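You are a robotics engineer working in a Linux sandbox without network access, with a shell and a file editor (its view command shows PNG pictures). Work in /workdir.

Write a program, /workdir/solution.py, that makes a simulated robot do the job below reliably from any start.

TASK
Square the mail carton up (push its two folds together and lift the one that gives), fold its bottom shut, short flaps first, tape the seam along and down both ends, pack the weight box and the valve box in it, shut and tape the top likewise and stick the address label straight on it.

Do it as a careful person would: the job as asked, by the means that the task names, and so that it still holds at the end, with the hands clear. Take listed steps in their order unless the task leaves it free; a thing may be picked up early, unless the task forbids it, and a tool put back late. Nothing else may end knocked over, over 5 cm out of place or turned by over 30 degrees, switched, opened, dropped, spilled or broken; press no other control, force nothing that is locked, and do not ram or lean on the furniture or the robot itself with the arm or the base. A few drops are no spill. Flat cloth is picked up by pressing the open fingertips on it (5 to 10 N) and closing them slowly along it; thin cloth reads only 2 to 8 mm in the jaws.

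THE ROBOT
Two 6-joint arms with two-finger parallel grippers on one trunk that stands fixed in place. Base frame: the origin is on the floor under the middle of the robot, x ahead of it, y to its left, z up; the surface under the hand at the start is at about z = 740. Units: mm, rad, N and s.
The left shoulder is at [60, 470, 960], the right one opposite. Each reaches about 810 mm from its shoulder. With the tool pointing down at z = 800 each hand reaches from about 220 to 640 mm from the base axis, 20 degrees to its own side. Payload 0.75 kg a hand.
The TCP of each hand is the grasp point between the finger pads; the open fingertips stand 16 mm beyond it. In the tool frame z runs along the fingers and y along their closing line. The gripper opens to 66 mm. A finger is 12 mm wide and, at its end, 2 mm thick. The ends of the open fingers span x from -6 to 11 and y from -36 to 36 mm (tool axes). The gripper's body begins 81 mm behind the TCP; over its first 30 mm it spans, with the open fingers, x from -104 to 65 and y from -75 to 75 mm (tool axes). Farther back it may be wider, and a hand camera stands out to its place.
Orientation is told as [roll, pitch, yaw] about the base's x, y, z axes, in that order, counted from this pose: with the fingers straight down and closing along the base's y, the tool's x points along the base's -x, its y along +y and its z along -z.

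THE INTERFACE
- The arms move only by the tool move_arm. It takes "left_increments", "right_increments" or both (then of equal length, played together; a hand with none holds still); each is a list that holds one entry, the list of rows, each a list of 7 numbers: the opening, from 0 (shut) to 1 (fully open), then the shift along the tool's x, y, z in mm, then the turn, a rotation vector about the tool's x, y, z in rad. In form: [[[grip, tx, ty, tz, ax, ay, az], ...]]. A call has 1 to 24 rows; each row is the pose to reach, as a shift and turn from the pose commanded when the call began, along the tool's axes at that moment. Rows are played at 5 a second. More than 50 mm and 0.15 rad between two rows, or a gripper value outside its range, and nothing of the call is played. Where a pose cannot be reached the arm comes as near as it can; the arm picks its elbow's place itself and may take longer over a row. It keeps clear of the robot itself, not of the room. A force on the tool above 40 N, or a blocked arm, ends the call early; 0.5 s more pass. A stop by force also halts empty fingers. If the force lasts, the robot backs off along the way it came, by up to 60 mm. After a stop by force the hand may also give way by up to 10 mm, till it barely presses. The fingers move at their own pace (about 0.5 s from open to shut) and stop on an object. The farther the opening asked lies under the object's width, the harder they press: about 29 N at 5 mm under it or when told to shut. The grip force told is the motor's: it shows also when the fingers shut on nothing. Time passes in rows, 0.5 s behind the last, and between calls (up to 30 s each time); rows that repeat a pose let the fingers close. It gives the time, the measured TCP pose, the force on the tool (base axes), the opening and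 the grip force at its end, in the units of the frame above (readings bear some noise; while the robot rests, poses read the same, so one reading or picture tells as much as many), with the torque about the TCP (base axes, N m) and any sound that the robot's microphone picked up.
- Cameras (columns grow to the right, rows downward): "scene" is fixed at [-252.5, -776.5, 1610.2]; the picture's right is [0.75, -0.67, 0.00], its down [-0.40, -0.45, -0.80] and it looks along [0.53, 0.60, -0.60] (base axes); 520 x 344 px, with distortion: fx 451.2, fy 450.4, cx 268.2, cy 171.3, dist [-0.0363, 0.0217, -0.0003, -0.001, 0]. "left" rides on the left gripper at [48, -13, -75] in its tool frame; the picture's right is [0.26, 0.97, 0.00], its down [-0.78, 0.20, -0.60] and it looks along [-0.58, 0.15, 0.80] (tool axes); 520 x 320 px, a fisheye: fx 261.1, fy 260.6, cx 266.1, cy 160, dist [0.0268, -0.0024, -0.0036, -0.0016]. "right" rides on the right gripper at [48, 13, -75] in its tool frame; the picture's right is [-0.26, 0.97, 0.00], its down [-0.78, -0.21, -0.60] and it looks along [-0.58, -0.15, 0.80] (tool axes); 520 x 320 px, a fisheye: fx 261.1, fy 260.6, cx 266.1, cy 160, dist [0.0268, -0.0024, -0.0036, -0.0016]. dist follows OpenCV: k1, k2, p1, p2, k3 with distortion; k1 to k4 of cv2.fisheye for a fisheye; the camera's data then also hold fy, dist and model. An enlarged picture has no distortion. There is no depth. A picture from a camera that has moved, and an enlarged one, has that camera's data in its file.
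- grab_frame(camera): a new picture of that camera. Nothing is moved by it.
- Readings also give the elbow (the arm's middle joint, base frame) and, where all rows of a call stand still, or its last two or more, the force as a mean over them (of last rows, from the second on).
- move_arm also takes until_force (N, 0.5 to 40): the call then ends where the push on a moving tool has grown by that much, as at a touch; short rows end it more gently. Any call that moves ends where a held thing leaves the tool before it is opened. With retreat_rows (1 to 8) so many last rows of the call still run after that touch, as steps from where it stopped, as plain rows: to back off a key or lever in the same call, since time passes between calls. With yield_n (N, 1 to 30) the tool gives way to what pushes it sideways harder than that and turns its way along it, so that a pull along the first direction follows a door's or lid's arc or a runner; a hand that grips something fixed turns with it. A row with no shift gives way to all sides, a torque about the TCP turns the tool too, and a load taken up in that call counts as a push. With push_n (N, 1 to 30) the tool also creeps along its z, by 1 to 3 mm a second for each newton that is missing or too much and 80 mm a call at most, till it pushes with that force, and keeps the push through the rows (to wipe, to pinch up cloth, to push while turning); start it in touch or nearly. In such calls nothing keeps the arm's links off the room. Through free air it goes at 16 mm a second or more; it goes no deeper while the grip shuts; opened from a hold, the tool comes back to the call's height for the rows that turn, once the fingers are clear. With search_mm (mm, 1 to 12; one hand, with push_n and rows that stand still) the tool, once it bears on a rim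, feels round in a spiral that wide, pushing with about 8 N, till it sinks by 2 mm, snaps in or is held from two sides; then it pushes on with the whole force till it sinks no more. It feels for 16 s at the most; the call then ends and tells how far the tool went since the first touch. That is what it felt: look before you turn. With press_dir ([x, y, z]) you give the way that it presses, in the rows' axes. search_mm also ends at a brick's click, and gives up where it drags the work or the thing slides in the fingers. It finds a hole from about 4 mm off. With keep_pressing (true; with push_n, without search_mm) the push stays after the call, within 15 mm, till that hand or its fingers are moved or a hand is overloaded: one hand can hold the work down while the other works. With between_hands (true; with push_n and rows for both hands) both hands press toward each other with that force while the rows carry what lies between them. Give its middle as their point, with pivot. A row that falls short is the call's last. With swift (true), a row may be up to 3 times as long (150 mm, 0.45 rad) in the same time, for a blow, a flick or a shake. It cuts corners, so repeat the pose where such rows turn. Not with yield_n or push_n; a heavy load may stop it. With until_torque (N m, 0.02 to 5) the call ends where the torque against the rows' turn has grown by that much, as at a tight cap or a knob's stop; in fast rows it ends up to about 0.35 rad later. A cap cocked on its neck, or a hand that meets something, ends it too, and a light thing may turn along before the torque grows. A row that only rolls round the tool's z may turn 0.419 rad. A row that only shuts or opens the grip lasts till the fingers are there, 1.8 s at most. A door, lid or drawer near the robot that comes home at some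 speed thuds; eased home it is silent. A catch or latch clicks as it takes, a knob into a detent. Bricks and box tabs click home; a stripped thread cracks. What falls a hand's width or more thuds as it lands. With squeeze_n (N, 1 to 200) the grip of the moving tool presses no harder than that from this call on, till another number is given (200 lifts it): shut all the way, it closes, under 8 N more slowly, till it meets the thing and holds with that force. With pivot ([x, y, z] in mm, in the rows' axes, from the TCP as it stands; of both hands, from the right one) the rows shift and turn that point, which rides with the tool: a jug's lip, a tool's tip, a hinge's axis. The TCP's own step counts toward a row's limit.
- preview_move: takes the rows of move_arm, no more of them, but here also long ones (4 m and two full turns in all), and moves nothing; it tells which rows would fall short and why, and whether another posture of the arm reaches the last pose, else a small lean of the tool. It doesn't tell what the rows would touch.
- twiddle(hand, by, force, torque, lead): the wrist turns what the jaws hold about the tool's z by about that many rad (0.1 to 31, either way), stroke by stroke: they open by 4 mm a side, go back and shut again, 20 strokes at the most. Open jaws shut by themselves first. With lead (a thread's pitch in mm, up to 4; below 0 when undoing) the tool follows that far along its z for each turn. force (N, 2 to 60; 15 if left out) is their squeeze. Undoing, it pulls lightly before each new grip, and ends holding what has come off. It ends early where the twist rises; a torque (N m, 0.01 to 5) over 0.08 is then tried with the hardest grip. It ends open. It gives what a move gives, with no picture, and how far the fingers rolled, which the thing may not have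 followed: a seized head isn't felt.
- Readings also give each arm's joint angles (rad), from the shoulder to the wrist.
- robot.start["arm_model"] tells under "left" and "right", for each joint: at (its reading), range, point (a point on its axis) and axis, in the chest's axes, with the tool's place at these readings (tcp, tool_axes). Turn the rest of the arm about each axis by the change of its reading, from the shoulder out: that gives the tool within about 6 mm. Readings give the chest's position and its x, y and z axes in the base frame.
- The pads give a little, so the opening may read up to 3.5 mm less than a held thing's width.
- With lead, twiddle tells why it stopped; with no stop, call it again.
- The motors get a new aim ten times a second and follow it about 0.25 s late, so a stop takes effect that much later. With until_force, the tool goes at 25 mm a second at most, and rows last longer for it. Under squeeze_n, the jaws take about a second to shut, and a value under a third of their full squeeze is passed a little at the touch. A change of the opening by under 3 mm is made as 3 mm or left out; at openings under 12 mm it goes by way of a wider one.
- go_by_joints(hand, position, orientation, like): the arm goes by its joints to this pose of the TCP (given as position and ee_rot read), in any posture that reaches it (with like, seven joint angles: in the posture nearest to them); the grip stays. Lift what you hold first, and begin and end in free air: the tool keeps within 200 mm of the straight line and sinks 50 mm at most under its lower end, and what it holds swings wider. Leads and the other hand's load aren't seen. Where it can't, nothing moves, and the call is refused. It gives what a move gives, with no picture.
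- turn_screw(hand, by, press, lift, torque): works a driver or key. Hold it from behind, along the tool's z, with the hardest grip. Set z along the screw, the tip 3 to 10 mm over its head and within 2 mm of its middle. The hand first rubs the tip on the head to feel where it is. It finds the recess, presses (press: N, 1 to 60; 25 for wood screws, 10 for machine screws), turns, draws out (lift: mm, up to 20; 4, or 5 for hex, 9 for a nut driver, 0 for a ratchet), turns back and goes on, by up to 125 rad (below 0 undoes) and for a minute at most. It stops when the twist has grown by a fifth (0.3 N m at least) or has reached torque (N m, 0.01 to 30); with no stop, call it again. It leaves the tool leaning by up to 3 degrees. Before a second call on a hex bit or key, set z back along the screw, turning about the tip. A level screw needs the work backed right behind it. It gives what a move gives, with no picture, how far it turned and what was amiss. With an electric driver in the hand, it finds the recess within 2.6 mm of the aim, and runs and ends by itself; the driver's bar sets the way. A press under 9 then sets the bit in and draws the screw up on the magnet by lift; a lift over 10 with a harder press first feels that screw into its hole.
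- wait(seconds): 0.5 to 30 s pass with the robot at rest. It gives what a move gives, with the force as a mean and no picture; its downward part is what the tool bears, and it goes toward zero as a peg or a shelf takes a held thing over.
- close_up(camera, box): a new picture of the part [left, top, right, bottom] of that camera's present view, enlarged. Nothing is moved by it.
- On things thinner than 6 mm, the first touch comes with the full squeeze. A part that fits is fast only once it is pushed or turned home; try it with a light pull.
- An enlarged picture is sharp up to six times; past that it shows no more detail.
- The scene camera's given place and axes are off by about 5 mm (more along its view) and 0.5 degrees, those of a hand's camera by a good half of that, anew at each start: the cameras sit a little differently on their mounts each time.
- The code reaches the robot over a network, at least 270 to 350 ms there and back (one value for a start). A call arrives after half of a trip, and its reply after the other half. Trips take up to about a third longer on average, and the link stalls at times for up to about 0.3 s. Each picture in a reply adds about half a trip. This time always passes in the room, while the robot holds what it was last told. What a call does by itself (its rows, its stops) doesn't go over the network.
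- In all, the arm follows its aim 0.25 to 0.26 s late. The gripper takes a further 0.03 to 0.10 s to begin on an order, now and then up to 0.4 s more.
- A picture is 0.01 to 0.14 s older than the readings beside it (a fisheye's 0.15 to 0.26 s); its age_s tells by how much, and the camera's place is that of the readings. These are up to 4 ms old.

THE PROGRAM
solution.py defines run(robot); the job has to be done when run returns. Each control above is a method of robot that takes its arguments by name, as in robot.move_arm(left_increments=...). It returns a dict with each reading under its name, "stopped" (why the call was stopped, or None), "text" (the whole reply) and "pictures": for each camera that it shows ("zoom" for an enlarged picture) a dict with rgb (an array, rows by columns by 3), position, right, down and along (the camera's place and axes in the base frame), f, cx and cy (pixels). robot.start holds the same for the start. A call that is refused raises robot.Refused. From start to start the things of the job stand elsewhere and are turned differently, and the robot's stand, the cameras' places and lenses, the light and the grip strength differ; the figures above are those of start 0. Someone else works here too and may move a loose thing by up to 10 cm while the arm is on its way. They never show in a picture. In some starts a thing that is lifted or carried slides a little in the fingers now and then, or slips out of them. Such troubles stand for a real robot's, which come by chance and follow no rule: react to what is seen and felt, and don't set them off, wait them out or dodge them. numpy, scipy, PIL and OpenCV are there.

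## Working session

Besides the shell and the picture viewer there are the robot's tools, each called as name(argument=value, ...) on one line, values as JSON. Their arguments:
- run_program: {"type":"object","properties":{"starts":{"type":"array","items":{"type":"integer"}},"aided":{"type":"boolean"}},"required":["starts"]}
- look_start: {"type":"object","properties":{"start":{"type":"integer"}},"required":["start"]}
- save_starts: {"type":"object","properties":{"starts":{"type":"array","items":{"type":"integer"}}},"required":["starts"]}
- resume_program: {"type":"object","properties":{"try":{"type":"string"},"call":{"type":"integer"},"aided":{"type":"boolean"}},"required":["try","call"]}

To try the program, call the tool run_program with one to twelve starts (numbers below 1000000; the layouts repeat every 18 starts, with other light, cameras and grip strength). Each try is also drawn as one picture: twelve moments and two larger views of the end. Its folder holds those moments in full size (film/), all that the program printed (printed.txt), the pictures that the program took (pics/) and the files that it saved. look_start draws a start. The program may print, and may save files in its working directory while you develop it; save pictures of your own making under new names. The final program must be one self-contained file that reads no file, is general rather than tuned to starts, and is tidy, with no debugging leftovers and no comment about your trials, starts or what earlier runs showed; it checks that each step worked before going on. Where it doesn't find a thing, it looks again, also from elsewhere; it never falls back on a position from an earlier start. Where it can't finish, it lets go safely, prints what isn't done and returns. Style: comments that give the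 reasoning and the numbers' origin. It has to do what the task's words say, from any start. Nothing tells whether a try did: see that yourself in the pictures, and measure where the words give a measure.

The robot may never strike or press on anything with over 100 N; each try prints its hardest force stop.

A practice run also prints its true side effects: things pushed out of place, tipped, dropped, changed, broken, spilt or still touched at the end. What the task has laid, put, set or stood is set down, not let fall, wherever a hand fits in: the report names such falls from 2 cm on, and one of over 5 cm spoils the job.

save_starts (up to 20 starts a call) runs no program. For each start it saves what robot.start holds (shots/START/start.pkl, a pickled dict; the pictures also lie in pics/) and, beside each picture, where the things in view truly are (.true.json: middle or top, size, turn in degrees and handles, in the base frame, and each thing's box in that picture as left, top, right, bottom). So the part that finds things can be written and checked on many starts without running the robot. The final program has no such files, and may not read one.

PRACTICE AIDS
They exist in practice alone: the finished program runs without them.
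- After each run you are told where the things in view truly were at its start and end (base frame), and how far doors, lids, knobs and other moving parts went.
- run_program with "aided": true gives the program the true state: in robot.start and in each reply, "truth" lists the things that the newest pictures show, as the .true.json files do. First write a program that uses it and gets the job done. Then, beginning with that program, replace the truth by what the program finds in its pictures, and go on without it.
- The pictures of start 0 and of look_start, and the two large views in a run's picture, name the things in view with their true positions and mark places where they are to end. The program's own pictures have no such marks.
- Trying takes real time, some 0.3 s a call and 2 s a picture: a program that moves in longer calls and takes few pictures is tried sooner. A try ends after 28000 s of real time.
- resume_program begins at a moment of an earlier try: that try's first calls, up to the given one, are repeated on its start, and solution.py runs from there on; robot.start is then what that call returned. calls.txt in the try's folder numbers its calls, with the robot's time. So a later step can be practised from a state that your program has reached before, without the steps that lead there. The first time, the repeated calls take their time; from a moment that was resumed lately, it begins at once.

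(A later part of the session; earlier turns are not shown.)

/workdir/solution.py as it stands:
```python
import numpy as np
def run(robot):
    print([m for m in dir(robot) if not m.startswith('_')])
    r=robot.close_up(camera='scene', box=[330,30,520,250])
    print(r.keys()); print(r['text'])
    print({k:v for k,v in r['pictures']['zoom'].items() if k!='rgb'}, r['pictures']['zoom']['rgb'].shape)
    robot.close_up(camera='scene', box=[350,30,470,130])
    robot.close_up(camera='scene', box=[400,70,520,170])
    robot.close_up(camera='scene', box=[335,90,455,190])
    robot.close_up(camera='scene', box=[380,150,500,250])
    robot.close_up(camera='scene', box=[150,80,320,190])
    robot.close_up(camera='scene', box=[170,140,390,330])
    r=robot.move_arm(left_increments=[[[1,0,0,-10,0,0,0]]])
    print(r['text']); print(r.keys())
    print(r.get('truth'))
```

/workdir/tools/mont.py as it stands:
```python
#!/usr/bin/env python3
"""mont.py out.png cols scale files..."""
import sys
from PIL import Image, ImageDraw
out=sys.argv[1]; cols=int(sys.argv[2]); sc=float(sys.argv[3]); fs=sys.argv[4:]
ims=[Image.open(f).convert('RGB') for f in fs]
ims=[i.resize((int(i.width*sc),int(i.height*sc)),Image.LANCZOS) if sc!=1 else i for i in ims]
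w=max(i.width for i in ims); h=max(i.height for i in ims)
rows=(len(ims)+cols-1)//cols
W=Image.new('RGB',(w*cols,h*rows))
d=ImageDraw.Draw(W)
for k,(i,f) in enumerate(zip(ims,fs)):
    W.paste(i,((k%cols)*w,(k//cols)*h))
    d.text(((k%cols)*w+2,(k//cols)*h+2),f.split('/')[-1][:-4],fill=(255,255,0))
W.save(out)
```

View /workdir/pics/m.png

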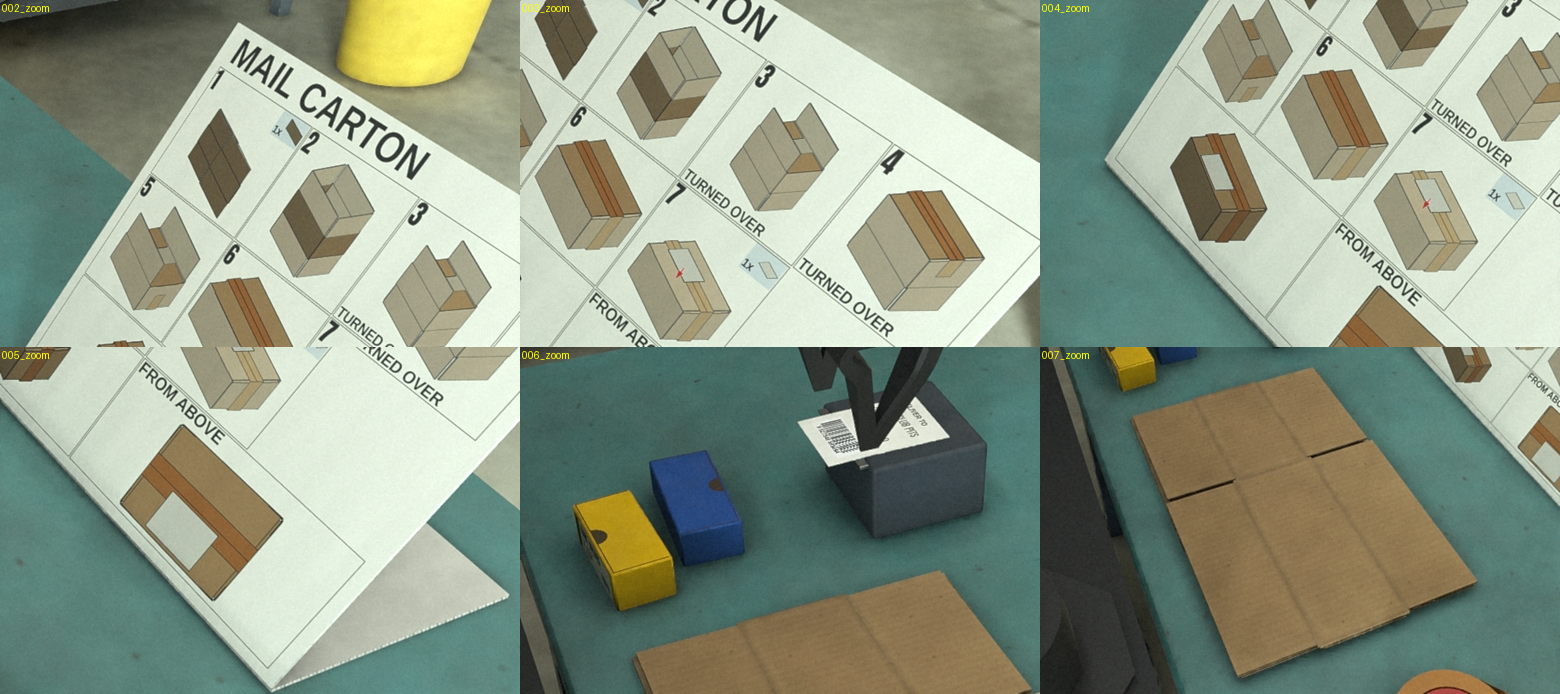

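```bash
cd /workdir; cat > lib0.py <<'EOF'
import numpy as np
from scipy.spatial.transform import Rotation as Rot, Slerp
R0 = np.diag([-1.0, 1.0, -1.0])
def rpy2R(e): return Rot.from_euler('xyz', e).as_matrix() @ R0
def R2rpy(R): return Rot.from_matrix(R @ R0).as_euler('xyz')
def rv(v): return Rot.from_rotvec(v).as_matrix()
def unrv(R): return Rot.from_matrix(R).as_rotvec()
def A(*v): return np.array(v, float)
def unit(v): v=np.asarray(v,float); return v/np.linalg.norm(v)
def frame(z, y):
    z=unit(z); y=np.asarray(y,float); y=unit(y-z*(y@z)); return np.column_stack([np.cross(y,z),y,z])
np.set_printoptions(precision=1, suppress=True, linewidth=200)
class Bot:
    def __init__(s, robot):
        s.r=robot; s.last=robot.start; s.cmd={}; s.grip={}
        for h in ('left','right'):
            s.cmd[h]=s.pose(h); s.grip[h]=1.0
    def pose(s,h): return np.array(s.last[h+'_position']), rpy2R(s.last[h+'_ee_rot'])
    def path(s, left=None, right=None, step=30, astep=0.13, hold=0, **kw):
        """waypoints: (p,R,grip), same count for both hands"""
        W={h:w for h,w in (('left',left),('right',right)) if w is not None}
        cur={h:(s.cmd[h][0],s.cmd[h][1],s.grip[h]) for h in W}
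        rows={h:[] for h in W}
        for k in range(len(next(iter(W.values())))):
            n=1; nxt={}
            for h in W:
                p,R,g=W[h][k]; p=cur[h][0] if p is None else np.asarray(p,float); R=cur[h][1] if R is None else R; g=cur[h][2] if g is None else g
                nxt[h]=(p,R,g)
                n=max(n,int(np.ceil(np.linalg.norm(p-cur[h][0])/step)),int(np.ceil(np.linalg.norm(unrv(cur[h][1].T@R))/astep)))
            for h in W:
                p0,Ra,g0=cur[h]; p,R,g=nxt[h]; w=unrv(Ra.T@R)
                for i in range(1,n+1): rows[h].append((p0+(p-p0)*i/n, Ra@rv(w*i/n), g))
            cur=nxt
        for h in W: rows[h]+=[rows[h][-1]]*hold
        N=len(next(iter(rows.values())))
        for a in range(0,N,24):
            args={}
            for h in W:
                p0,Ra=s.cmd[h]
                args[h+'_increments']=[[[float(g),*map(float,Ra.T@(p-p0)),*map(float,unrv(Ra.T@R))] for p,R,g in rows[h][a:a+24]]]
            s.last=s.r.move_arm(**args,**kw)
            for h in W:
                p,R,g=rows[h][a:a+24][-1]; s.cmd[h]=(p,R); s.grip[h]=g
            if s.last['stopped']:
                print('STOPPED',s.last['stopped'])
                for h in W: s.cmd[h]=s.pose(h)
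                break
        return s.last
    def go(s,h,p=None,R=None,g=None,**kw): return s.path(**{h:[(p,R,g)]},**kw)
    def show(s,tag=''):
        for h in ('left','right'):
            p,R=s.pose(h)
            print(tag,h,'t',s.last['clock'],'p',p,'err',p-s.cmd[h][0],'aerr',np.degrees(unrv(R@s.cmd[h][1].T)),'F',s.last[h+'_wrist_force'],'gap',s.last[h+'_finger_gap'])
    def zoom_at(s,P,w=120,cam='scene'):
        c=s.r.start['pictures']['scene'] if 'scene' in s.r.start.get('pictures',{}) else s.scene()
        d=np.asarray(P,float)-c['position']; u=c['cx']+c['f']*(d@c['right'])/(d@c['along']); v=c['cy']+c['f']*(d@c['down'])/(d@c['along'])
        h=w*344/520; u=min(max(u,w/2),520-w/2); v=min(max(v,h/2),344-h/2)
        return s.r.close_up(camera=cam,box=[int(u-w/2),int(v-h/2),int(u+w/2),int(v+h/2)])
    def scene(s):
        if not hasattr(s,'_sc'): s._sc=s.r.grab_frame(camera='scene')['pictures']['scene']
        return s._sc
def T(reply): return {t['name']:t for t in reply.get('truth',[])}
EOF
cat > exp.py <<'EOF'
def run(robot):
    b=Bot(robot)
    b.show('start')
    r=robot.close_up(camera='scene',box=[370,225,500,344])
    print([t for t in r['truth'] if 'tape' in t['name']])
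    b.go('right',A(380,-470,1000),rpy2R([0,0,0])); b.show()
    r=robot.grab_frame(camera='right')
    print([t for t in r['truth'] if 'tape' in t['name']])
    b.go('right',A(330,-470,900),rpy2R([0,0.5,0])); b.show()
    r=robot.grab_frame(camera='right')
    print([t for t in r['truth'] if 'tape' in t['name']])
    b.go('right',A(400,-470,900),rpy2R([0,0.6,0])); b.show()
    r=robot.grab_frame(camera='right')
    b.go('right',A(470,-440,880),rpy2R([0,0.6,0])); b.show()
    r=robot.grab_frame(camera='right')
    b.go('right',A(400,-350,850),rpy2R([0,0,-1.2])); b.show()
    r=robot.grab_frame(camera='right')
    b.go('right',A(400,-380,800),rpy2R([0,-0.2,-1.2])); b.show()
    r=robot.grab_frame(camera='right')
    b.go('left',A(430,100,860),rpy2R([0,0,0.3])); b.show()
    r=robot.grab_frame(camera='left')
    r=robot.grab_frame(camera='scene')
EOF
cat lib0.py exp.py > solution.py
```

```text
(no output)
```

run_program(starts=[0], aided=true)

```text
start 0: the program ran to its end; ended at 18 s after 16 calls; force stops 0; side effects: none; picture: runs/004_start0/film.png
truly, at the start (base frame, mm): mail carton middle [361.0, -46.0, 742.0], turned -85.0 degrees; weight box middle [398.0, 185.0, 758.0], turned 102.0 degrees; mail carton inside top [316.0, -50.0, 828.0], turned -85.0 degrees; valve box middle [276.0, 158.0, 760.0], turned -118.0 degrees; address label middle [548.0, 103.0, 815.0], turned -57.0 degrees; mail carton back wall middle [374.0, -216.0, 752.0], turned to 178.0 degrees (shut 90.0, open 0.0); mail carton back top flap middle [468.0, -208.0, 752.0], turned to 0.0 degrees (shut 90.0, open 0.0); mail carton right wall middle [377.0, -251.0, 745.0], turned to 2.0 degrees (shut 90.0, open 0.0); mail carton back bottom flap middle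 [280.0, -223.0, 752.0], turned to 0.0 degrees (shut 90.0, open 0.0); mail carton right bottom flap middle [287.0, -258.0, 745.0], turned to -0.0 degrees (shut 90.0, open 0.0); mail carton front top flap middle [454.0, -39.0, 742.0], turned to 0.0 degrees (shut 90.0, open 0.0); mail carton left wall middle [358.0, -11.0, 749.0], turned to 2.0 degrees (shut 90.0, open 0.0); mail carton front bottom flap middle [267.0, -54.0, 742.0], turned to 0.0 degrees (shut 90.0, open 0.0); mail carton left top flap middle [447.0, -4.0, 749.0], turned to 0.0 degrees (shut 90.0, open 0.0); mail carton left bottom flap middle [268.0, -19.0, 749.0], turned to 0.0 degrees (shut 90.0, open 0.0); label feeder middle [570.0, 117.0, 777.0], turned -57.0 degrees
truly, at the end (base frame, mm): mail carton middle [361.0, -46.0, 742.0], turned -85.0 degrees; weight box middle [398.0, 185.0, 758.0], turned 102.0 degrees; mail carton inside top [316.0, -50.0, 828.0], turned -85.0 degrees; valve box middle [276.0, 158.0, 760.0], turned -118.0 degrees; address label middle [548.0, 103.0, 815.0], turned -57.0 degrees; red tape gun middle [457.0, -500.0, 769.0], turned 24.0 degrees; mail carton right wall middle [377.0, -251.0, 745.0], turned to 2.0 degrees (shut 90.0, open 0.0); mail carton left top flap middle [447.0, -4.0, 749.0], turned to 0.0 degrees (shut 90.0, open 0.0); mail carton right top flap middle [466.0, -244.0, 745.0], turned to -0.0 degrees (shut 90.0, open 0.0); label feeder middle [570.0, 117.0, 777.0], turned -57.0 degrees; mail carton back wall middle [374.0, -216.0, 752.0], turned to 178.0 degrees (shut 90.0, open 0.0); mail carton left wall middle [358.0, -11.0, 749.0], turned to 2.0 degrees (shut 90.0, open 0.0); mail carton right bottom flap middle [287.0, -258.0, 745.0], turned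 to -0.0 degrees (shut 90.0, open 0.0); mail carton front top flap middle [454.0, -39.0, 742.0], turned to 0.0 degrees (shut 90.0, open 0.0); mail carton back top flap middle [468.0, -208.0, 752.0], turned to 0.0 degrees (shut 90.0, open 0.0); mail carton back bottom flap middle [280.0, -223.0, 752.0], turned to 0.0 degrees (shut 90.0, open 0.0)
truly, parts that move: mail carton back wall turns from 90 (shut) to 0 (open) degrees: 178 at the start, 178 to 178 on the way, 178 at the end; mail carton back top flap turns from 90 (shut) to 0 (open) degrees: 0 at the start, 0 to 0 on the way, 0 at the end; mail carton right wall turns from 90 (shut) to 0 (open) degrees: 2 at the start, 2 to 2 on the way, 2 at the end; mail carton back bottom flap turns from 90 (shut) to 0 (open) degrees: 0 at the start, 0 to 0 on the way, 0 at the end; mail carton right bottom flap turns from 90 (shut) to 0 (open) degrees: -0 at the start, -0 to -0 on the way, -0 at the end; mail carton front top flap turns from 90 (shut) to 0 (open) degrees: 0 at the start, 0 to 0 on the way, 0 at the end; mail carton left wall turns from 90 (shut) to 0 (open) degrees: 2 at the start, 2 to 2 on the way, 2 at the end; mail carton front bottom flap turns from 90 (shut) to 0 (open) degrees: 0 at the start, 0 to 0 on the way, 0 at the end
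start left t 0.0 p [383.1 232.4 974.2] err [0. 0. 0.] aerr [0. 0. 0.] F [-0.1, 0.3, 0.1] gap 66.0
start right t 0.0 p [ 384.9 -161.9  952.5] err [0. 0. 0.] aerr [0. 0. 0.] F [0.1, 0.3, 0.3] gap 66.0
[]
 left t 3.4 p [383.1 232.5 974.2] err [0.  0.1 0. ] aerr [0. 0. 0.] F [0.7, 0.0, -0.1] gap 66.0
 right t 3.4 p [ 381.9 -467.4  993.9] err [ 1.9  2.6 -6.1] aerr [0.7 1.  0.2] F [6.0, 0.2, -1.4] gap 66.0
[{'name': 'red tape gun', 'centre': [457.0, -500.0, 769.0], 'size': [307.0, 125.0, 58.0], 'yaw': 24.0, 'tilt': 0, 'foot_top_z': [740.0, 798.0], 'handles': [[379.0, -554.0, 769.0]]}]
 left t 5.5 p [383.1 232.5 974.2] err [0.  0.1 0. ] aerr [0. 0. 0.] F [0.2, -0.5, -0.4] gap 66.0
 right t 5.5 p [ 334.4 -468.3  904.5] err [4.4 1.7 4.5] aerr [ 0.8 -1.7 -0.1] F [1.5, -0.1, 2.4] gap 66.0
[{'name': 'red tape gun', 'centre': [457.0, -500.0, 769.0], 'size': [307.0, 125.0, 58.0], 'yaw': 24.0, 'tilt': 0, 'foot_top_z': [740.0, 798.0], 'handles': [[379.0, -554.0, 769.0]]}]
 left t 7.3 p [383.1 232.5 974.2] err [0.  0.1 0. ] aerr [0. 0. 0.] F [-0.3, -0.1, -0.8] gap 66.0
 right t 7.3 p [ 397.4 -468.2  899.9] err [-2.6  1.8 -0.1] aerr [ 0.9 -0.3 -0.1] F [-9.9, -0.3, -1.1] gap 66.0
 left t 9.2 p [383.1 232.5 974.2] err [0.  0.1 0. ] aerr [0. 0. 0.] F [-1.2, 0.0, 0.1] gap 66.0
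 right t 9.2 p [ 468.1 -439.9  880.9] err [-1.9  0.1  0.9] aerr [ 0.7 -0.1 -0.2] F [-10.8, -0.6, -1.0] gap 66.0
 left t 12.6 p [383.1 232.5 974.2] err [0.  0.1 0. ] aerr [0. 0. 0.] F [-0.4, 0.1, 0.9] gap 66.0
 right t 12.6 p [ 400.2 -349.1  845.7] err [ 0.2  0.9 -4.3] aerr [ 0.4  1.1 -0.1] F [7.6, 3.5, -1.8] gap 66.0
 left t 14.3 p [383.1 232.5 974.2] err [0.  0.1 0. ] aerr [0. 0. 0.] F [0.6, 0.1, -0.1] gap 66.0
 right t 14.3 p [ 403.8 -376.6  807.2] err [3.8 3.4 7.2] aerr [ 1.  -0.6 -0.6] F [2.3, 1.2, 2.8] gap 66.0
 left t 17.1 p [429.7 102.8 862.3] err [-0.3  2.8  2.3] aerr [-0.   0.1 -0.2] F [-8.9, 9.3, -0.8] gap 66.0
 right t 17.1 p [ 404.3 -377.   806.6] err [4.3 3.  6.6] aerr [ 0.7 -0.6 -0.4] F [2.9, 0.3, 3.4] gap 66.0
```

```bash
cd /workdir; ls runs/004_start0/pics/*.png; tools/mont.py pics/m.png 3 1 $(ls runs/004_start0/pics/*.png | tail -9)
```

```text
runs/004_start0/pics/000_left.png
runs/004_start0/pics/000_right.png
runs/004_start0/pics/000_scene.png
runs/004_start0/pics/001_zoom.png
runs/004_start0/pics/003_right.png
runs/004_start0/pics/006_right.png
runs/004_start0/pics/008_right.png
runs/004_start0/pics/010_right.png
runs/004_start0/pics/013_right.png
runs/004_start0/pics/015_right.png
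runs/004_start0/pics/017_left.png
runs/004_start0/pics/018_scene.png
```

View /workdir/pics/m.png

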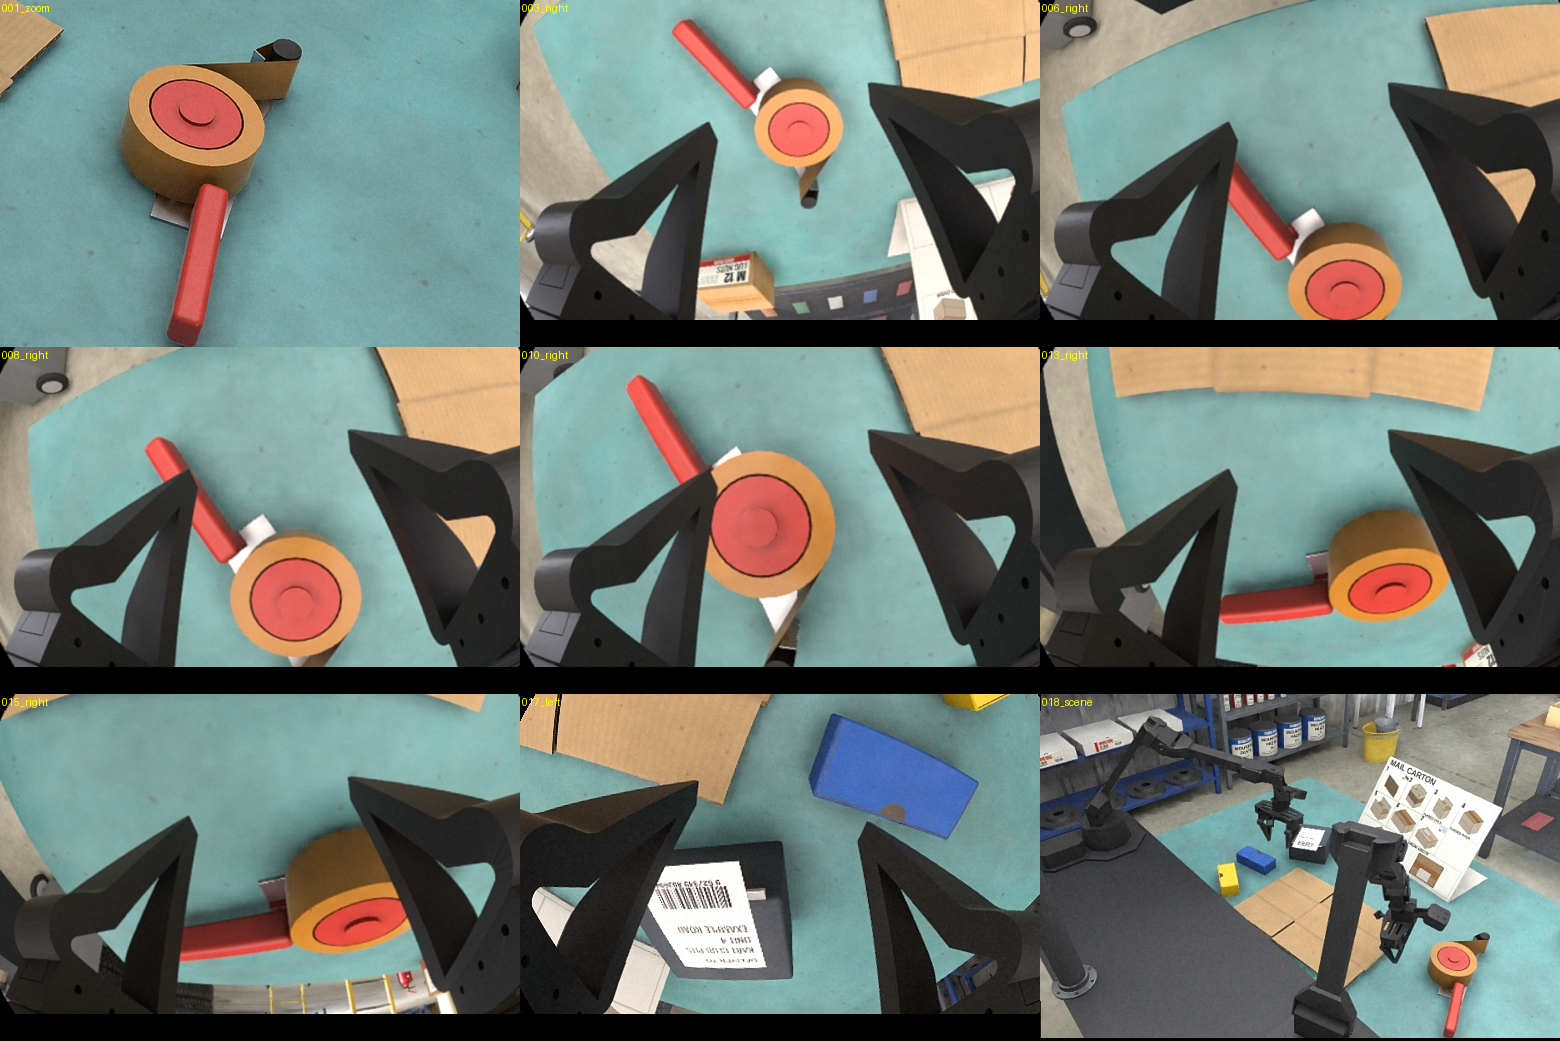

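```bash
cd /workdir; cat >> lib0.py <<'EOF'
def proj(c,P):
    d=np.atleast_2d(np.asarray(P,float))-c['position']; x=d@c['right']; y=d@c['down']; z=d@c['along']
    if c.get('model')=='fisheye':
        r=np.hypot(x,y)+1e-9; t=np.arctan2(r,z); k=c['dist']; td=t*(1+k[0]*t**2+k[1]*t**4+k[2]*t**6+k[3]*t**8); a,b=x/r*td,y/r*td
    else:
        a,b=x/z,y/z
        if c.get('model')=='radial':
            k=c['dist']; r2=a*a+b*b; m=1+k[0]*r2+k[1]*r2**2+k[4]*r2**3
            a,b=a*m+2*k[2]*a*b+k[3]*(r2+2*a*a), b*m+k[2]*(r2+2*b*b)+2*k[3]*a*b
    return np.column_stack([c['cx']+c['f']*a,c['cy']+c.get('fy',c['f'])*b])
def hand_zoom(b,h,P,w=160):
    c=b.r.grab_frame(camera=h)['pictures'][h]
    u,v=proj(c,P)[0]; hh=w*320/520; u=min(max(u,w/2),520-w/2); v=min(max(v,hh/2),320-hh/2)
    return b.r.close_up(camera=h,box=[int(u-w/2),int(v-hh/2),int(u+w/2),int(v+hh/2)])
EOF
cat > exp.py <<'EOF'
def run(robot):
    b=Bot(robot)
    N=A(580,-455,770)
    b.go('right',A(480,-470,1000),rpy2R([0,0,0]))
    b.go('right',A(580,-455,930),rpy2R([0,0.6,0])); b.show()
    hand_zoom(b,'right',N,200)
    b.go('right',A(620,-455,880),rpy2R([0,0.5,0])); b.show()
    hand_zoom(b,'right',N,200)
    b.go('right',A(520,-470,950),rpy2R([0,0.6,0])); b.show()
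    hand_zoom(b,'right',A(480,-490,770),330)
    b.go('right',A(540,-350,900),rpy2R([0,0,-1.2]))
    b.go('right',A(540,-380,810),rpy2R([0,0.1,-1.2])); b.show()
    hand_zoom(b,'right',N,200)
    b.go('right',A(540,-380,950),rpy2R([0,0.1,-1.2]))
    b.go('right',A(600,-560,950),rpy2R([0,0.1,0]))
    b.go('right',A(600,-540,820),rpy2R([0,0.1,1.7])); b.show()
    hand_zoom(b,'right',N,200)
    b.go('right',A(600,-540,950),rpy2R([0,0.1,1.7]))
    b.go('right',A(420,-470,950),rpy2R([0,0.1,0]))
    b.go('right',A(400,-470,830),rpy2R([0,0.2,-1.0]))
    hand_zoom(b,'right',A(420,-520,760),200)
    b.zoom_at(N,70)
EOF
cat lib0.py exp.py > solution.py
```

```text
(no output)
```

run_program(starts=[0])

```text
start 0: the program ran to its end; ended at 34 s after 25 calls; force stops 0; side effects: none; picture: runs/005_start0/film.png
truly, at the start (base frame, mm): mail carton middle [361.0, -46.0, 742.0], turned -85.0 degrees; weight box middle [398.0, 185.0, 758.0], turned 102.0 degrees; mail carton inside top [316.0, -50.0, 828.0], turned -85.0 degrees; valve box middle [276.0, 158.0, 760.0], turned -118.0 degrees; address label middle [548.0, 103.0, 815.0], turned -57.0 degrees; mail carton back wall middle [374.0, -216.0, 752.0], turned to 178.0 degrees (shut 90.0, open 0.0); mail carton back top flap middle [468.0, -208.0, 752.0], turned to 0.0 degrees (shut 90.0, open 0.0); mail carton right wall middle [377.0, -251.0, 745.0], turned to 2.0 degrees (shut 90.0, open 0.0); mail carton back bottom flap middle [280.0, -223.0, 752.0], turned to 0.0 degrees (shut 90.0, open 0.0); mail carton right bottom flap middle [287.0, -258.0, 745.0], turned to -0.0 degrees (shut 90.0, open 0.0); mail carton front top flap middle [454.0, -39.0, 742.0], turned to 0.0 degrees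 (shut 90.0, open 0.0); mail carton left wall middle [358.0, -11.0, 749.0], turned to 2.0 degrees (shut 90.0, open 0.0); mail carton front bottom flap middle [267.0, -54.0, 742.0], turned to 0.0 degrees (shut 90.0, open 0.0); mail carton left top flap middle [447.0, -4.0, 749.0], turned to 0.0 degrees (shut 90.0, open 0.0); mail carton left bottom flap middle [268.0, -19.0, 749.0], turned to 0.0 degrees (shut 90.0, open 0.0); label feeder middle [570.0, 117.0, 777.0], turned -57.0 degrees
truly, at the end (base frame, mm): mail carton middle [361.0, -46.0, 742.0], turned -85.0 degrees; weight box middle [398.0, 185.0, 758.0], turned 102.0 degrees; mail carton inside top [316.0, -50.0, 828.0], turned -85.0 degrees; valve box middle [276.0, 158.0, 760.0], turned -118.0 degrees; address label middle [548.0, 103.0, 815.0], turned -57.0 degrees; red tape gun middle [457.0, -500.0, 769.0], turned 24.0 degrees; mail carton right bottom flap middle [287.0, -258.0, 745.0], turned to -0.0 degrees (shut 90.0, open 0.0); mail carton right wall middle [377.0, -251.0, 745.0], turned to 2.0 degrees (shut 90.0, open 0.0); mail carton back wall middle [374.0, -216.0, 752.0], turned to 178.0 degrees (shut 90.0, open 0.0); mail carton back bottom flap middle [280.0, -223.0, 752.0], turned to 0.0 degrees (shut 90.0, open 0.0); mail carton right top flap middle [466.0, -244.0, 745.0], turned to -0.0 degrees (shut 90.0, open 0.0); label feeder middle [570.0, 117.0, 777.0], turned -57.0 degrees; mail carton back top flap middle [468.0, -208.0, 752.0], turned to 0.0 degrees (shut 90.0, open 0.0); mail carton left wall middle [358.0, -11.0, 749.0], turned to 2.0 degrees (shut 90.0, open 0.0); mail carton left top flap middle [447.0, -4.0, 749.0], turned to 0.0 degrees (shut 90.0, open 0.0); mail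 carton left bottom flap middle [268.0, -19.0, 749.0], turned to 0.0 degrees (shut 90.0, open 0.0)
truly, parts that move: mail carton back wall turns from 90 (shut) to 0 (open) degrees: 178 at the start, 178 to 178 on the way, 178 at the end; mail carton back top flap turns from 90 (shut) to 0 (open) degrees: 0 at the start, 0 to 0 on the way, 0 at the end; mail carton right wall turns from 90 (shut) to 0 (open) degrees: 2 at the start, 2 to 2 on the way, 2 at the end; mail carton back bottom flap turns from 90 (shut) to 0 (open) degrees: 0 at the start, 0 to 0 on the way, 0 at the end; mail carton right bottom flap turns from 90 (shut) to 0 (open) degrees: -0 at the start, -0 to -0 on the way, -0 at the end; mail carton front top flap turns from 90 (shut) to 0 (open) degrees: 0 at the start, 0 to 0 on the way, 0 at the end; mail carton left wall turns from 90 (shut) to 0 (open) degrees: 2 at the start, 2 to 2 on the way, 2 at the end; mail carton front bottom flap turns from 90 (shut) to 0 (open) degrees: 0 at the start, 0 to 0 on the way, 0 at the end
 left t 4.5 p [383.1 232.5 974.2] err [0.  0.1 0. ] aerr [0. 0. 0.] F [0.3, -0.1, -0.5] gap 66.0
 right t 4.5 p [ 552.9 -459.6  947.5] err [-27.1  -4.6  17.5] aerr [ 0.7 -9.3 -0.1] F [-16.8, -1.7, -3.7] gap 66.0
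 left t 6.5 p [383.1 232.5 974.2] err [0.  0.1 0. ] aerr [0. 0. 0.] F [-0.5, 1.3, 1.1] gap 66.0
 right t 6.5 p [ 566.9 -458.8  937. ] err [-53.1  -3.8  57. ] aerr [ 0.7 -6.5 -0.2] F [-6.3, -0.4, -3.7] gap 66.0
 left t 9.2 p [383.1 232.5 974.2] err [0.  0.1 0. ] aerr [0. 0. 0.] F [-1.0, -1.3, -0.5] gap 66.0
 right t 9.2 p [ 457.3 -472.   989.5] err [-62.7  -2.   39.5] aerr [ 1.1 -3.4  0.1] F [12.6, 0.1, 1.4] gap 66.0
 left t 14.8 p [383.1 232.5 974.2] err [0.  0.1 0. ] aerr [0. 0. 0.] F [-0.3, -0.1, -0.6] gap 66.0
 right t 14.8 p [ 487.2 -381.   870.2] err [-52.8  -1.   60.2] aerr [ 0.5 -5.   0.3] F [2.4, 0.7, 2.9] gap 66.0
 left t 23.9 p [383.1 232.5 974.2] err [0.  0.1 0. ] aerr [0. 0. 0.] F [-0.2, -0.6, 0.5] gap 66.0
 right t 23.9 p [ 546.2 -542.4  882.1] err [-53.8  -2.4  62.1] aerr [ 1.  -5.2 -0.5] F [2.0, 0.2, 3.5] gap 66.0
```

```bash
cd /workdir; tools/mont.py pics/m.png 3 1 $(ls runs/005_start0/pics/*zoom.png)
```

```text
(no output)
```

View /workdir/pics/m.png

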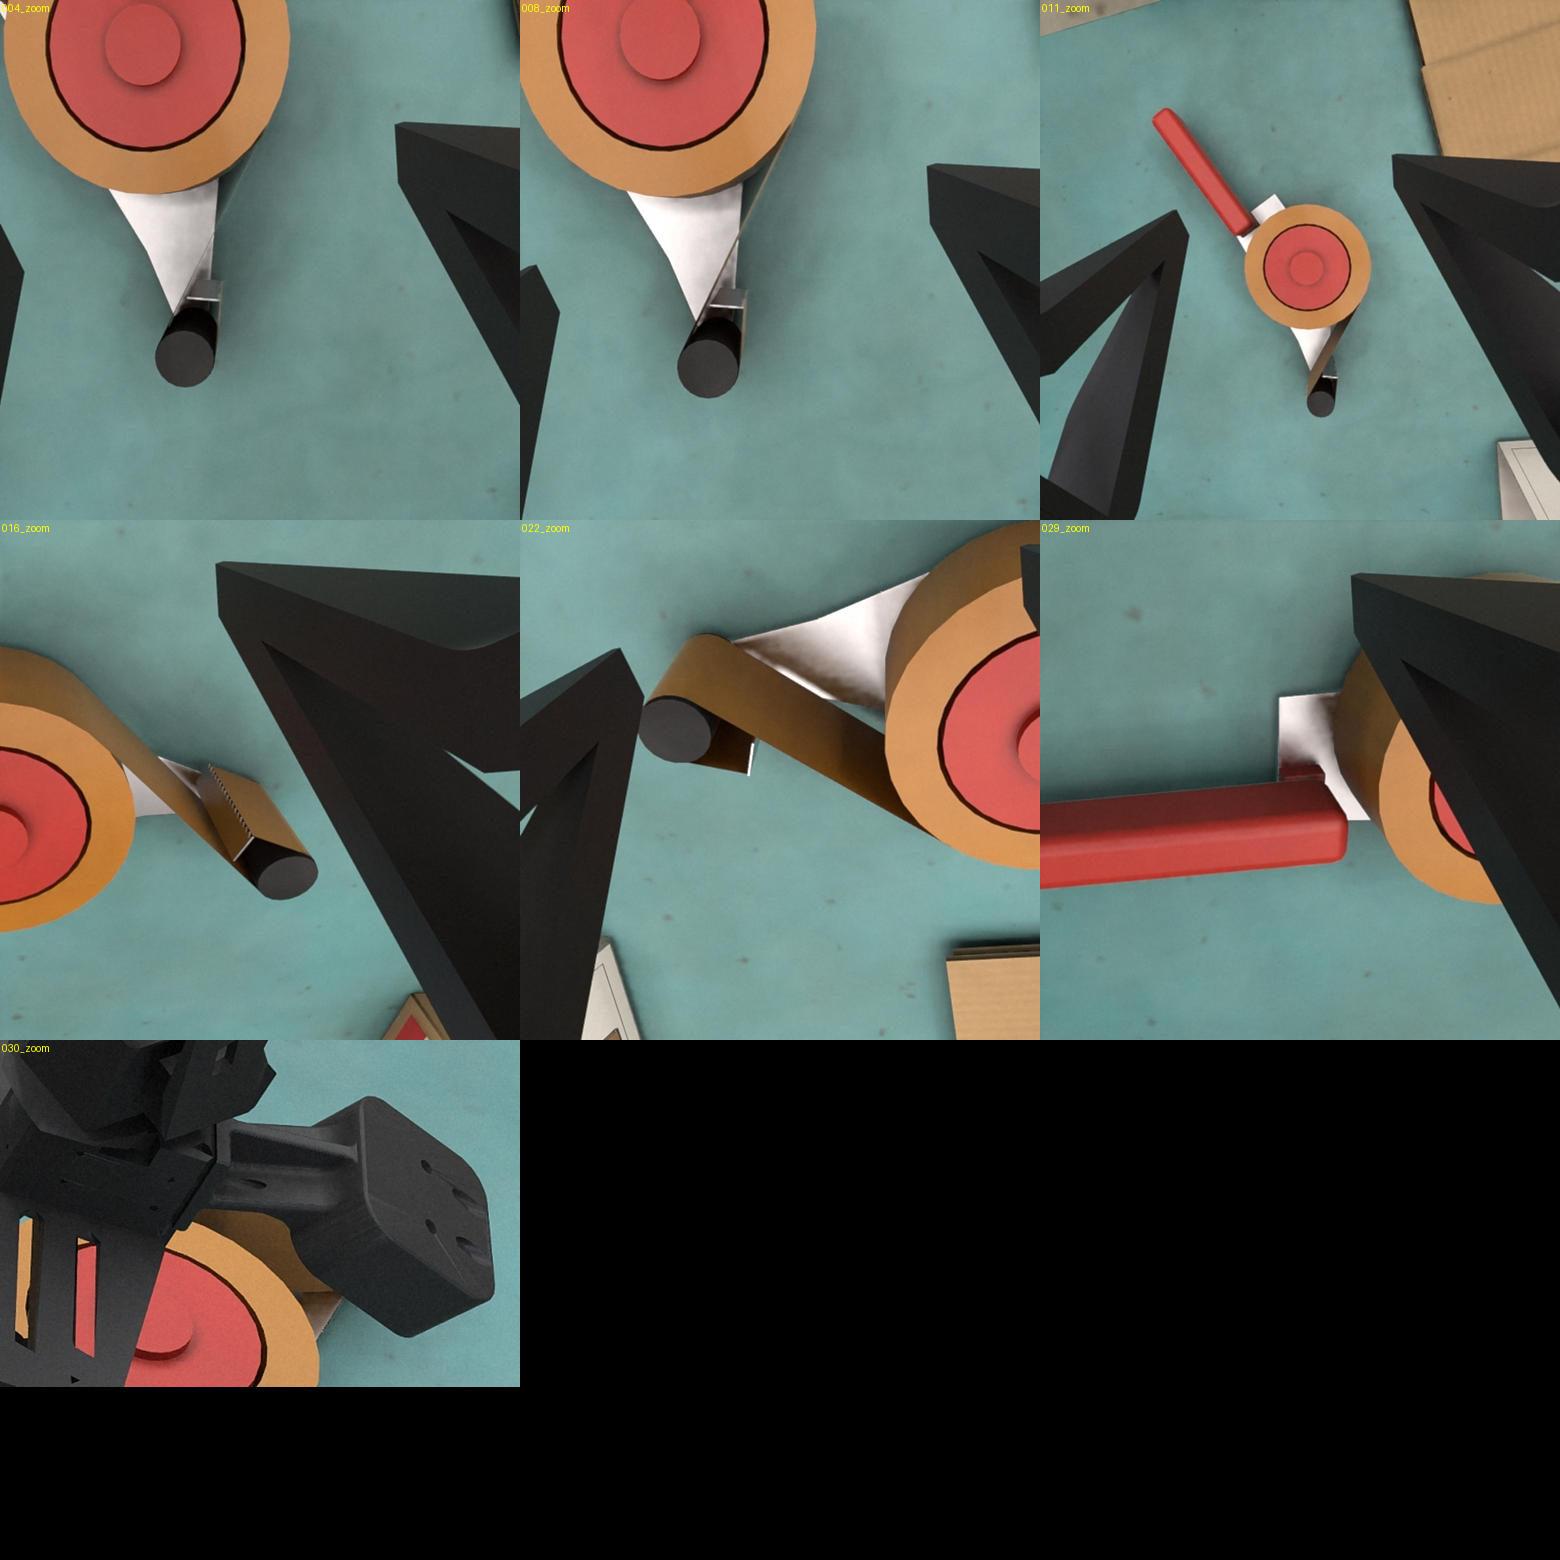

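```bash
cd /workdir; cat >> lib0.py <<'EOF'
def rays(c,uv):
    uv=np.atleast_2d(np.asarray(uv,float)); a=(uv[:,0]-c['cx'])/c['f']; b=(uv[:,1]-c['cy'])/c.get('fy',c['f'])
    if c.get('model')=='fisheye':
        td=np.hypot(a,b)+1e-12; t=td.copy(); k=c['dist']
        for _ in range(8): t=td/(1+k[0]*t**2+k[1]*t**4+k[2]*t**6+k[3]*t**8)
        d=np.column_stack([np.sin(t)*a/td,np.sin(t)*b/td,np.cos(t)])
    else:
        x,y=a.copy(),b.copy()
        if c.get('model')=='radial':
            k=c['dist']
            for _ in range(6):
                r2=x*x+y*y; m=1+k[0]*r2+k[1]*r2**2+k[4]*r2**3
                x,y=(a-2*k[2]*x*y-k[3]*(r2+2*x*x))/m,(b-k[2]*(r2+2*y*y)-2*k[3]*x*y)/m
        d=np.column_stack([x,y,np.ones_like(x)])
    d=d@np.array([c['right'],c['down'],c['along']]); return d/np.linalg.norm(d,axis=1,keepdims=True)
def onplane(c,uv,z):
    d=rays(c,uv); p=np.asarray(c['position']); return p+d*((z-p[2])/d[:,2])[:,None]
def Rx(a): return rv([a,0,0])
def Ry(a): return rv([0,a,0])
def Rz(a): return rv([0,0,a])
SH={'left':A(60,470,960),'right':A(60,-470,960)}
LO=A(-3.054,-1.815,0.035,-3.054,-1.8326,-3.054); HI=A(3.054,1.2217,3.1067,3.054,2.199,3.054)
L1=np.hypot(60,300); A1=np.arctan2(60,300)
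TOOL=np.array([[0,0,1.],[0,1,0],[-1,0,0]])
def q6(h,q):
    q=np.delete(np.asarray(q,float),2)
    return q*(A(-1,1,1,-1,1,-1) if h=='left' else 1)
def fk(h,q):
    """q: six joints in the right arm's signs"""
    Ra=Rz(q[0])@Ry(q[1]); e=SH[h]+Ra@A(60,0,300); Rb=Ra@Ry(q[2]-np.pi/2); w=e+Rb@A(300,0,0)
    Rc=Rb@Rx(q[3])@Ry(q[4])@Rx(q[5]); return w+Rc@A(200,0,0),Rc@TOOL,e,w
def ik(h,p,R,near=None):
    w=np.asarray(p)-R[:,2]*200-SH[h]; r=np.hypot(w[0],w[1]); d=np.hypot(r,w[2])
    if d>L1+300-0.01 or d<40: return None
    q1=np.arctan2(w[1],w[0]); a=np.arctan2(r,w[2]); 
    q2=a-np.arccos((L1**2+d*d-300**2)/(2*L1*d))-A1
    q3=np.pi-np.arccos((L1**2+300**2-d*d)/(2*L1*300))+A1
    M=(Rz(q1)@Ry(q2+q3-np.pi/2)).T@R@TOOL.T
    sols=[]
    for sg in (1,-1):
        q5=sg*np.arccos(np.clip(M[0,0],-1,1)); q4=np.arctan2(sg*M[1,0],-sg*M[2,0]); q6_=np.arctan2(sg*M[0,1],sg*M[0,2])
        sols.append(A(q1,q2,q3,q4,q5,q6_))
    if near is None: return sols
    return min(sols,key=lambda q:np.abs(q-near)[3:].sum())
def margin(q): return -9 if q is None else float(np.minimum(q-LO,HI-q).min())
EOF
cat > t.py <<'EOF'
from lib0 import *
import pickle,json
for i in (0,1,5):
    s=pickle.load(open(f'shots/{i}/start.pkl','rb'))
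    for h in ('left','right'):
        q=q6(h,s[h+'_joint angles']); p,R,e,w=fk(h,q)
        print(p-s[h+'_position'],np.degrees(unrv(R@rpy2R(s[h+'_ee_rot']).T)),e-s[h+'_elbow'], np.round(1000*(ik(h,p,R,q)-q)))
def cam(f):
    c=json.load(open(f)); return {k:(np.array(v) if isinstance(v,list) else v) for k,v in c.items()}
c=cam('runs/005_start0/pics/011_zoom.json'); print(c)
G=A(457,-500,0); Rg=Rz(np.radians(24))
def show(n,uv,z): print(n,(onplane(c,uv,z)[0]-G)@Rg)
show('hub',[1306-1040,268],798); show('rollL',[1245-1040,268],793); show('rollR',[1371-1040,268],793);show('rollT',[1306-1040,205],793);show('rollB',[1306-1040,329],793)
show('roller',[1320-1040,404],795); show('rollerL',[1307-1040,404],795);show('rollerR',[1334-1040,404],795)
show('blade',[1337-1040,378],795);show('blade0',[1323-1040,376],795)
show('h end',[1160-1040,113],780); show('h root',[1245-1040,231],780)
show('plate',[1275-1040,195],743);show('plate',[1252-1040,211],743);show('plate',[1237-1040,237],743)
c=cam('runs/005_start0/pics/004_zoom.json')
show('hub',[142,44],798); show('rollL',[4,44],793); show('rollR',[290,44],793);show('rollB',[142,194],793)
show('roller',[185,358],795); show('rollerL',[155,358],795);show('rollerR',[215,358],795)
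show('blade',[221,300],795);show('blade0',[188,298],795)
EOF
python3 t.py
```

```text
[-0.2 -0.3 -0.8] [ 0.   0.1 -0.1] [ 1.  -0.9 -0.5] [-0. -0.  0. -0.  0. -0.]
[ 0.4  0.5 -0.4] [-0.   0.1  0.1] [ 0.6  0.8 -0. ] [ 0.  0. -0. -0.  0.  0.]
[ 0.5 -0.4 -0.4] [-0.   0.1  0. ] [ 0.1 -0.3 -0.5] [ 0.  0.  0. -0. -0.  0.]
[ 0.1  0.4 -0.4] [-0.   0.   0.1] [0.5 0.4 0. ] [ 0. -0. -0. -0.  0.  0.]
[-0.2 -0.2 -0.4] [ 0.   0.1 -0.1] [ 0.1 -0.7 -0.1] [ 0. -0.  0. -0. -0.  0.]
[ 0.5  0.6 -0.2] [ 0.1  0.  -0.1] [ 0.8  0.3 -0.4] [-0. -0. -0.  0.  0.  0.]
{'position': array([ 452.4, -460.6, 1077.7]), 'right': array([ 0.2,  1. , -0.1]), 'down': array([ 1. , -0.2,  0.1]), 'along': array([ 0.1, -0.1, -1. ]), 'f': 338.4, 'cx': 239.3, 'cy': 260.7, 'age_s': 0.185}
hub [ 35.1   8.8 798. ]
rollL [  4.9 -34.4 793. ]
rollR [ 66.9  51.8 793. ]
rollT [ -7.   39.3 793. ]
rollB [ 78.4 -23.  793. ]
roller [139.3 -52.2 795. ]
rollerL [133.1 -61.7 795. ]
rollerR [145.8 -42.1 795. ]
blade [128.1 -26.2 795. ]
blade0 [120.  -35.1 795. ]
h end [-150.3  -16.2  780. ]
h root [-22.  -17.6 780. ]
plate [-36.4  21.  743. ]
plate [-37.7  -6.8 743. ]
plate [-26.2 -34.7 743. ]
hub [ 39.1  10.8 798. ]
rollL [  5.3 -30.  793. ]
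rollR [ 71.3  52.7 793. ]
rollB [ 79.9 -22.8 793. ]
roller [141.5 -49.1 795. ]
rollerL [134.3 -58.9 795. ]
rollerR [148.6 -39.3 795. ]
blade [131.1 -23.1 795. ]
blade0 [122.7 -33.  795. ]
```

```bash
cd /workdir; python3 - <<'EOF'
s=open('lib0.py').read()
s=s.replace("""        N=len(next(iter(rows.values())))
""","""        N=len(next(iter(rows.values())))
        for h in W:
            q=q6(h,s.last[h+'_joint angles'])
            for p,R,g in rows[h]:
                q2=ik(h,p,R,q)
                if margin(q2)<0: log('UNREACHABLE',h,p,np.degrees(R2rpy(R)),None if q2 is None else np.round(q2,2).tolist()); raise RuntimeError('unreachable')
                q=q2
""")
s=s.replace("print('STOPPED'","log('STOPPED'").replace("            print(tag,h,","            log(tag,h,")
s=s.replace("def show(s,tag=''):\n        for h in ('left','right'):","def show(s,tag='',hs=('left','right')):\n        for h in hs:")
s+='''
def log(*a):
    with open('log.txt','a') as f: print(*a,file=f)
class Truth:
    def __init__(s): s.d={}
    def up(s,r):
        s.new=T(r); s.d.update(s.new); return s
    def carton(s,tag=''):
        n=s.new; o=[]
        if 'mail carton' in n: t=n['mail carton']; o.append(f"C{[int(x) for x in t['centre']]} y{t['yaw']:.0f} t{t['tilt']}")
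        for k in sorted(n):
            t=n[k]
            if 'now' in t: o.append(''.join(w[0] for w in k.split()[2:]).replace('f','F',0)+f":{t['now']:.0f}")
        log(tag,' '.join(o))
'''
open('lib0.py','w').write(s)
EOF
cat > exp.py <<'EOF'
def run(robot):
    b=Bot(robot); tr=Truth().up(robot.start)
    c=tr.d['mail carton']; C=A(*c['centre'][:2],740); Rc=Rz(np.radians(c['yaw']+90))
    P=lambda x,y,z: C+Rc@A(x,y,z)
    def pose(tip,tilt,side,g):
        # side +1: comes from the left
        z=Rc@A(0,-side*np.sin(tilt),-np.cos(tilt)); R=frame(z,Rc@A(side,0,0))
        return (tip-16*z,R,g)
    def look(tag):
        b.show(tag); r=b.zoom_at(P(0,-40,80),260); tr.up(r).carton(tag)
    g=0.6
    b.path(left=[pose(P(0,132,150),0.15,1,g)],right=[pose(P(0,-305,150),0.4,-1,g)])
    b.path(left=[pose(P(0,132,20),0.15,1,g)],right=[pose(P(0,-305,20),0.4,-1,g)]); look('above')
    b.path(left=[pose(P(0,132,-2),0.15,1,g)],right=[pose(P(0,-305,-2),0.4,-1,g)],step=8); look('down')
    b.path(left=[pose(P(0,120,-2),0.15,1,g)],right=[pose(P(0,-283,0),0.4,-1,g)],step=5); look('push')
    for k,(al,tl) in enumerate([(10,0.3),(25,0.5),(45,0.85),(70,0.9),(90,0.9),(110,0.9)]):
        a=np.radians(al); r=170-8
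        if al>90: tl=0.9
        b.path(left=[pose(P(0,120,0),tl,1,g)],right=[pose(P(0,-120-r*np.cos(a),r*np.sin(a)),0.4+a*0.6,-1,g)],step=10); look(str(al))
    b.path(right=[pose(P(0,-200,170),1.2,-1,g)],step=10); look('rel')
    b.path(right=[pose(P(0,-300,170),1.0,-1,g)],step=10); look('rel')
    b.last=robot.wait(seconds=10); look('wait')
EOF
cat lib0.py exp.py > solution.py
```

```text
(no output)
```

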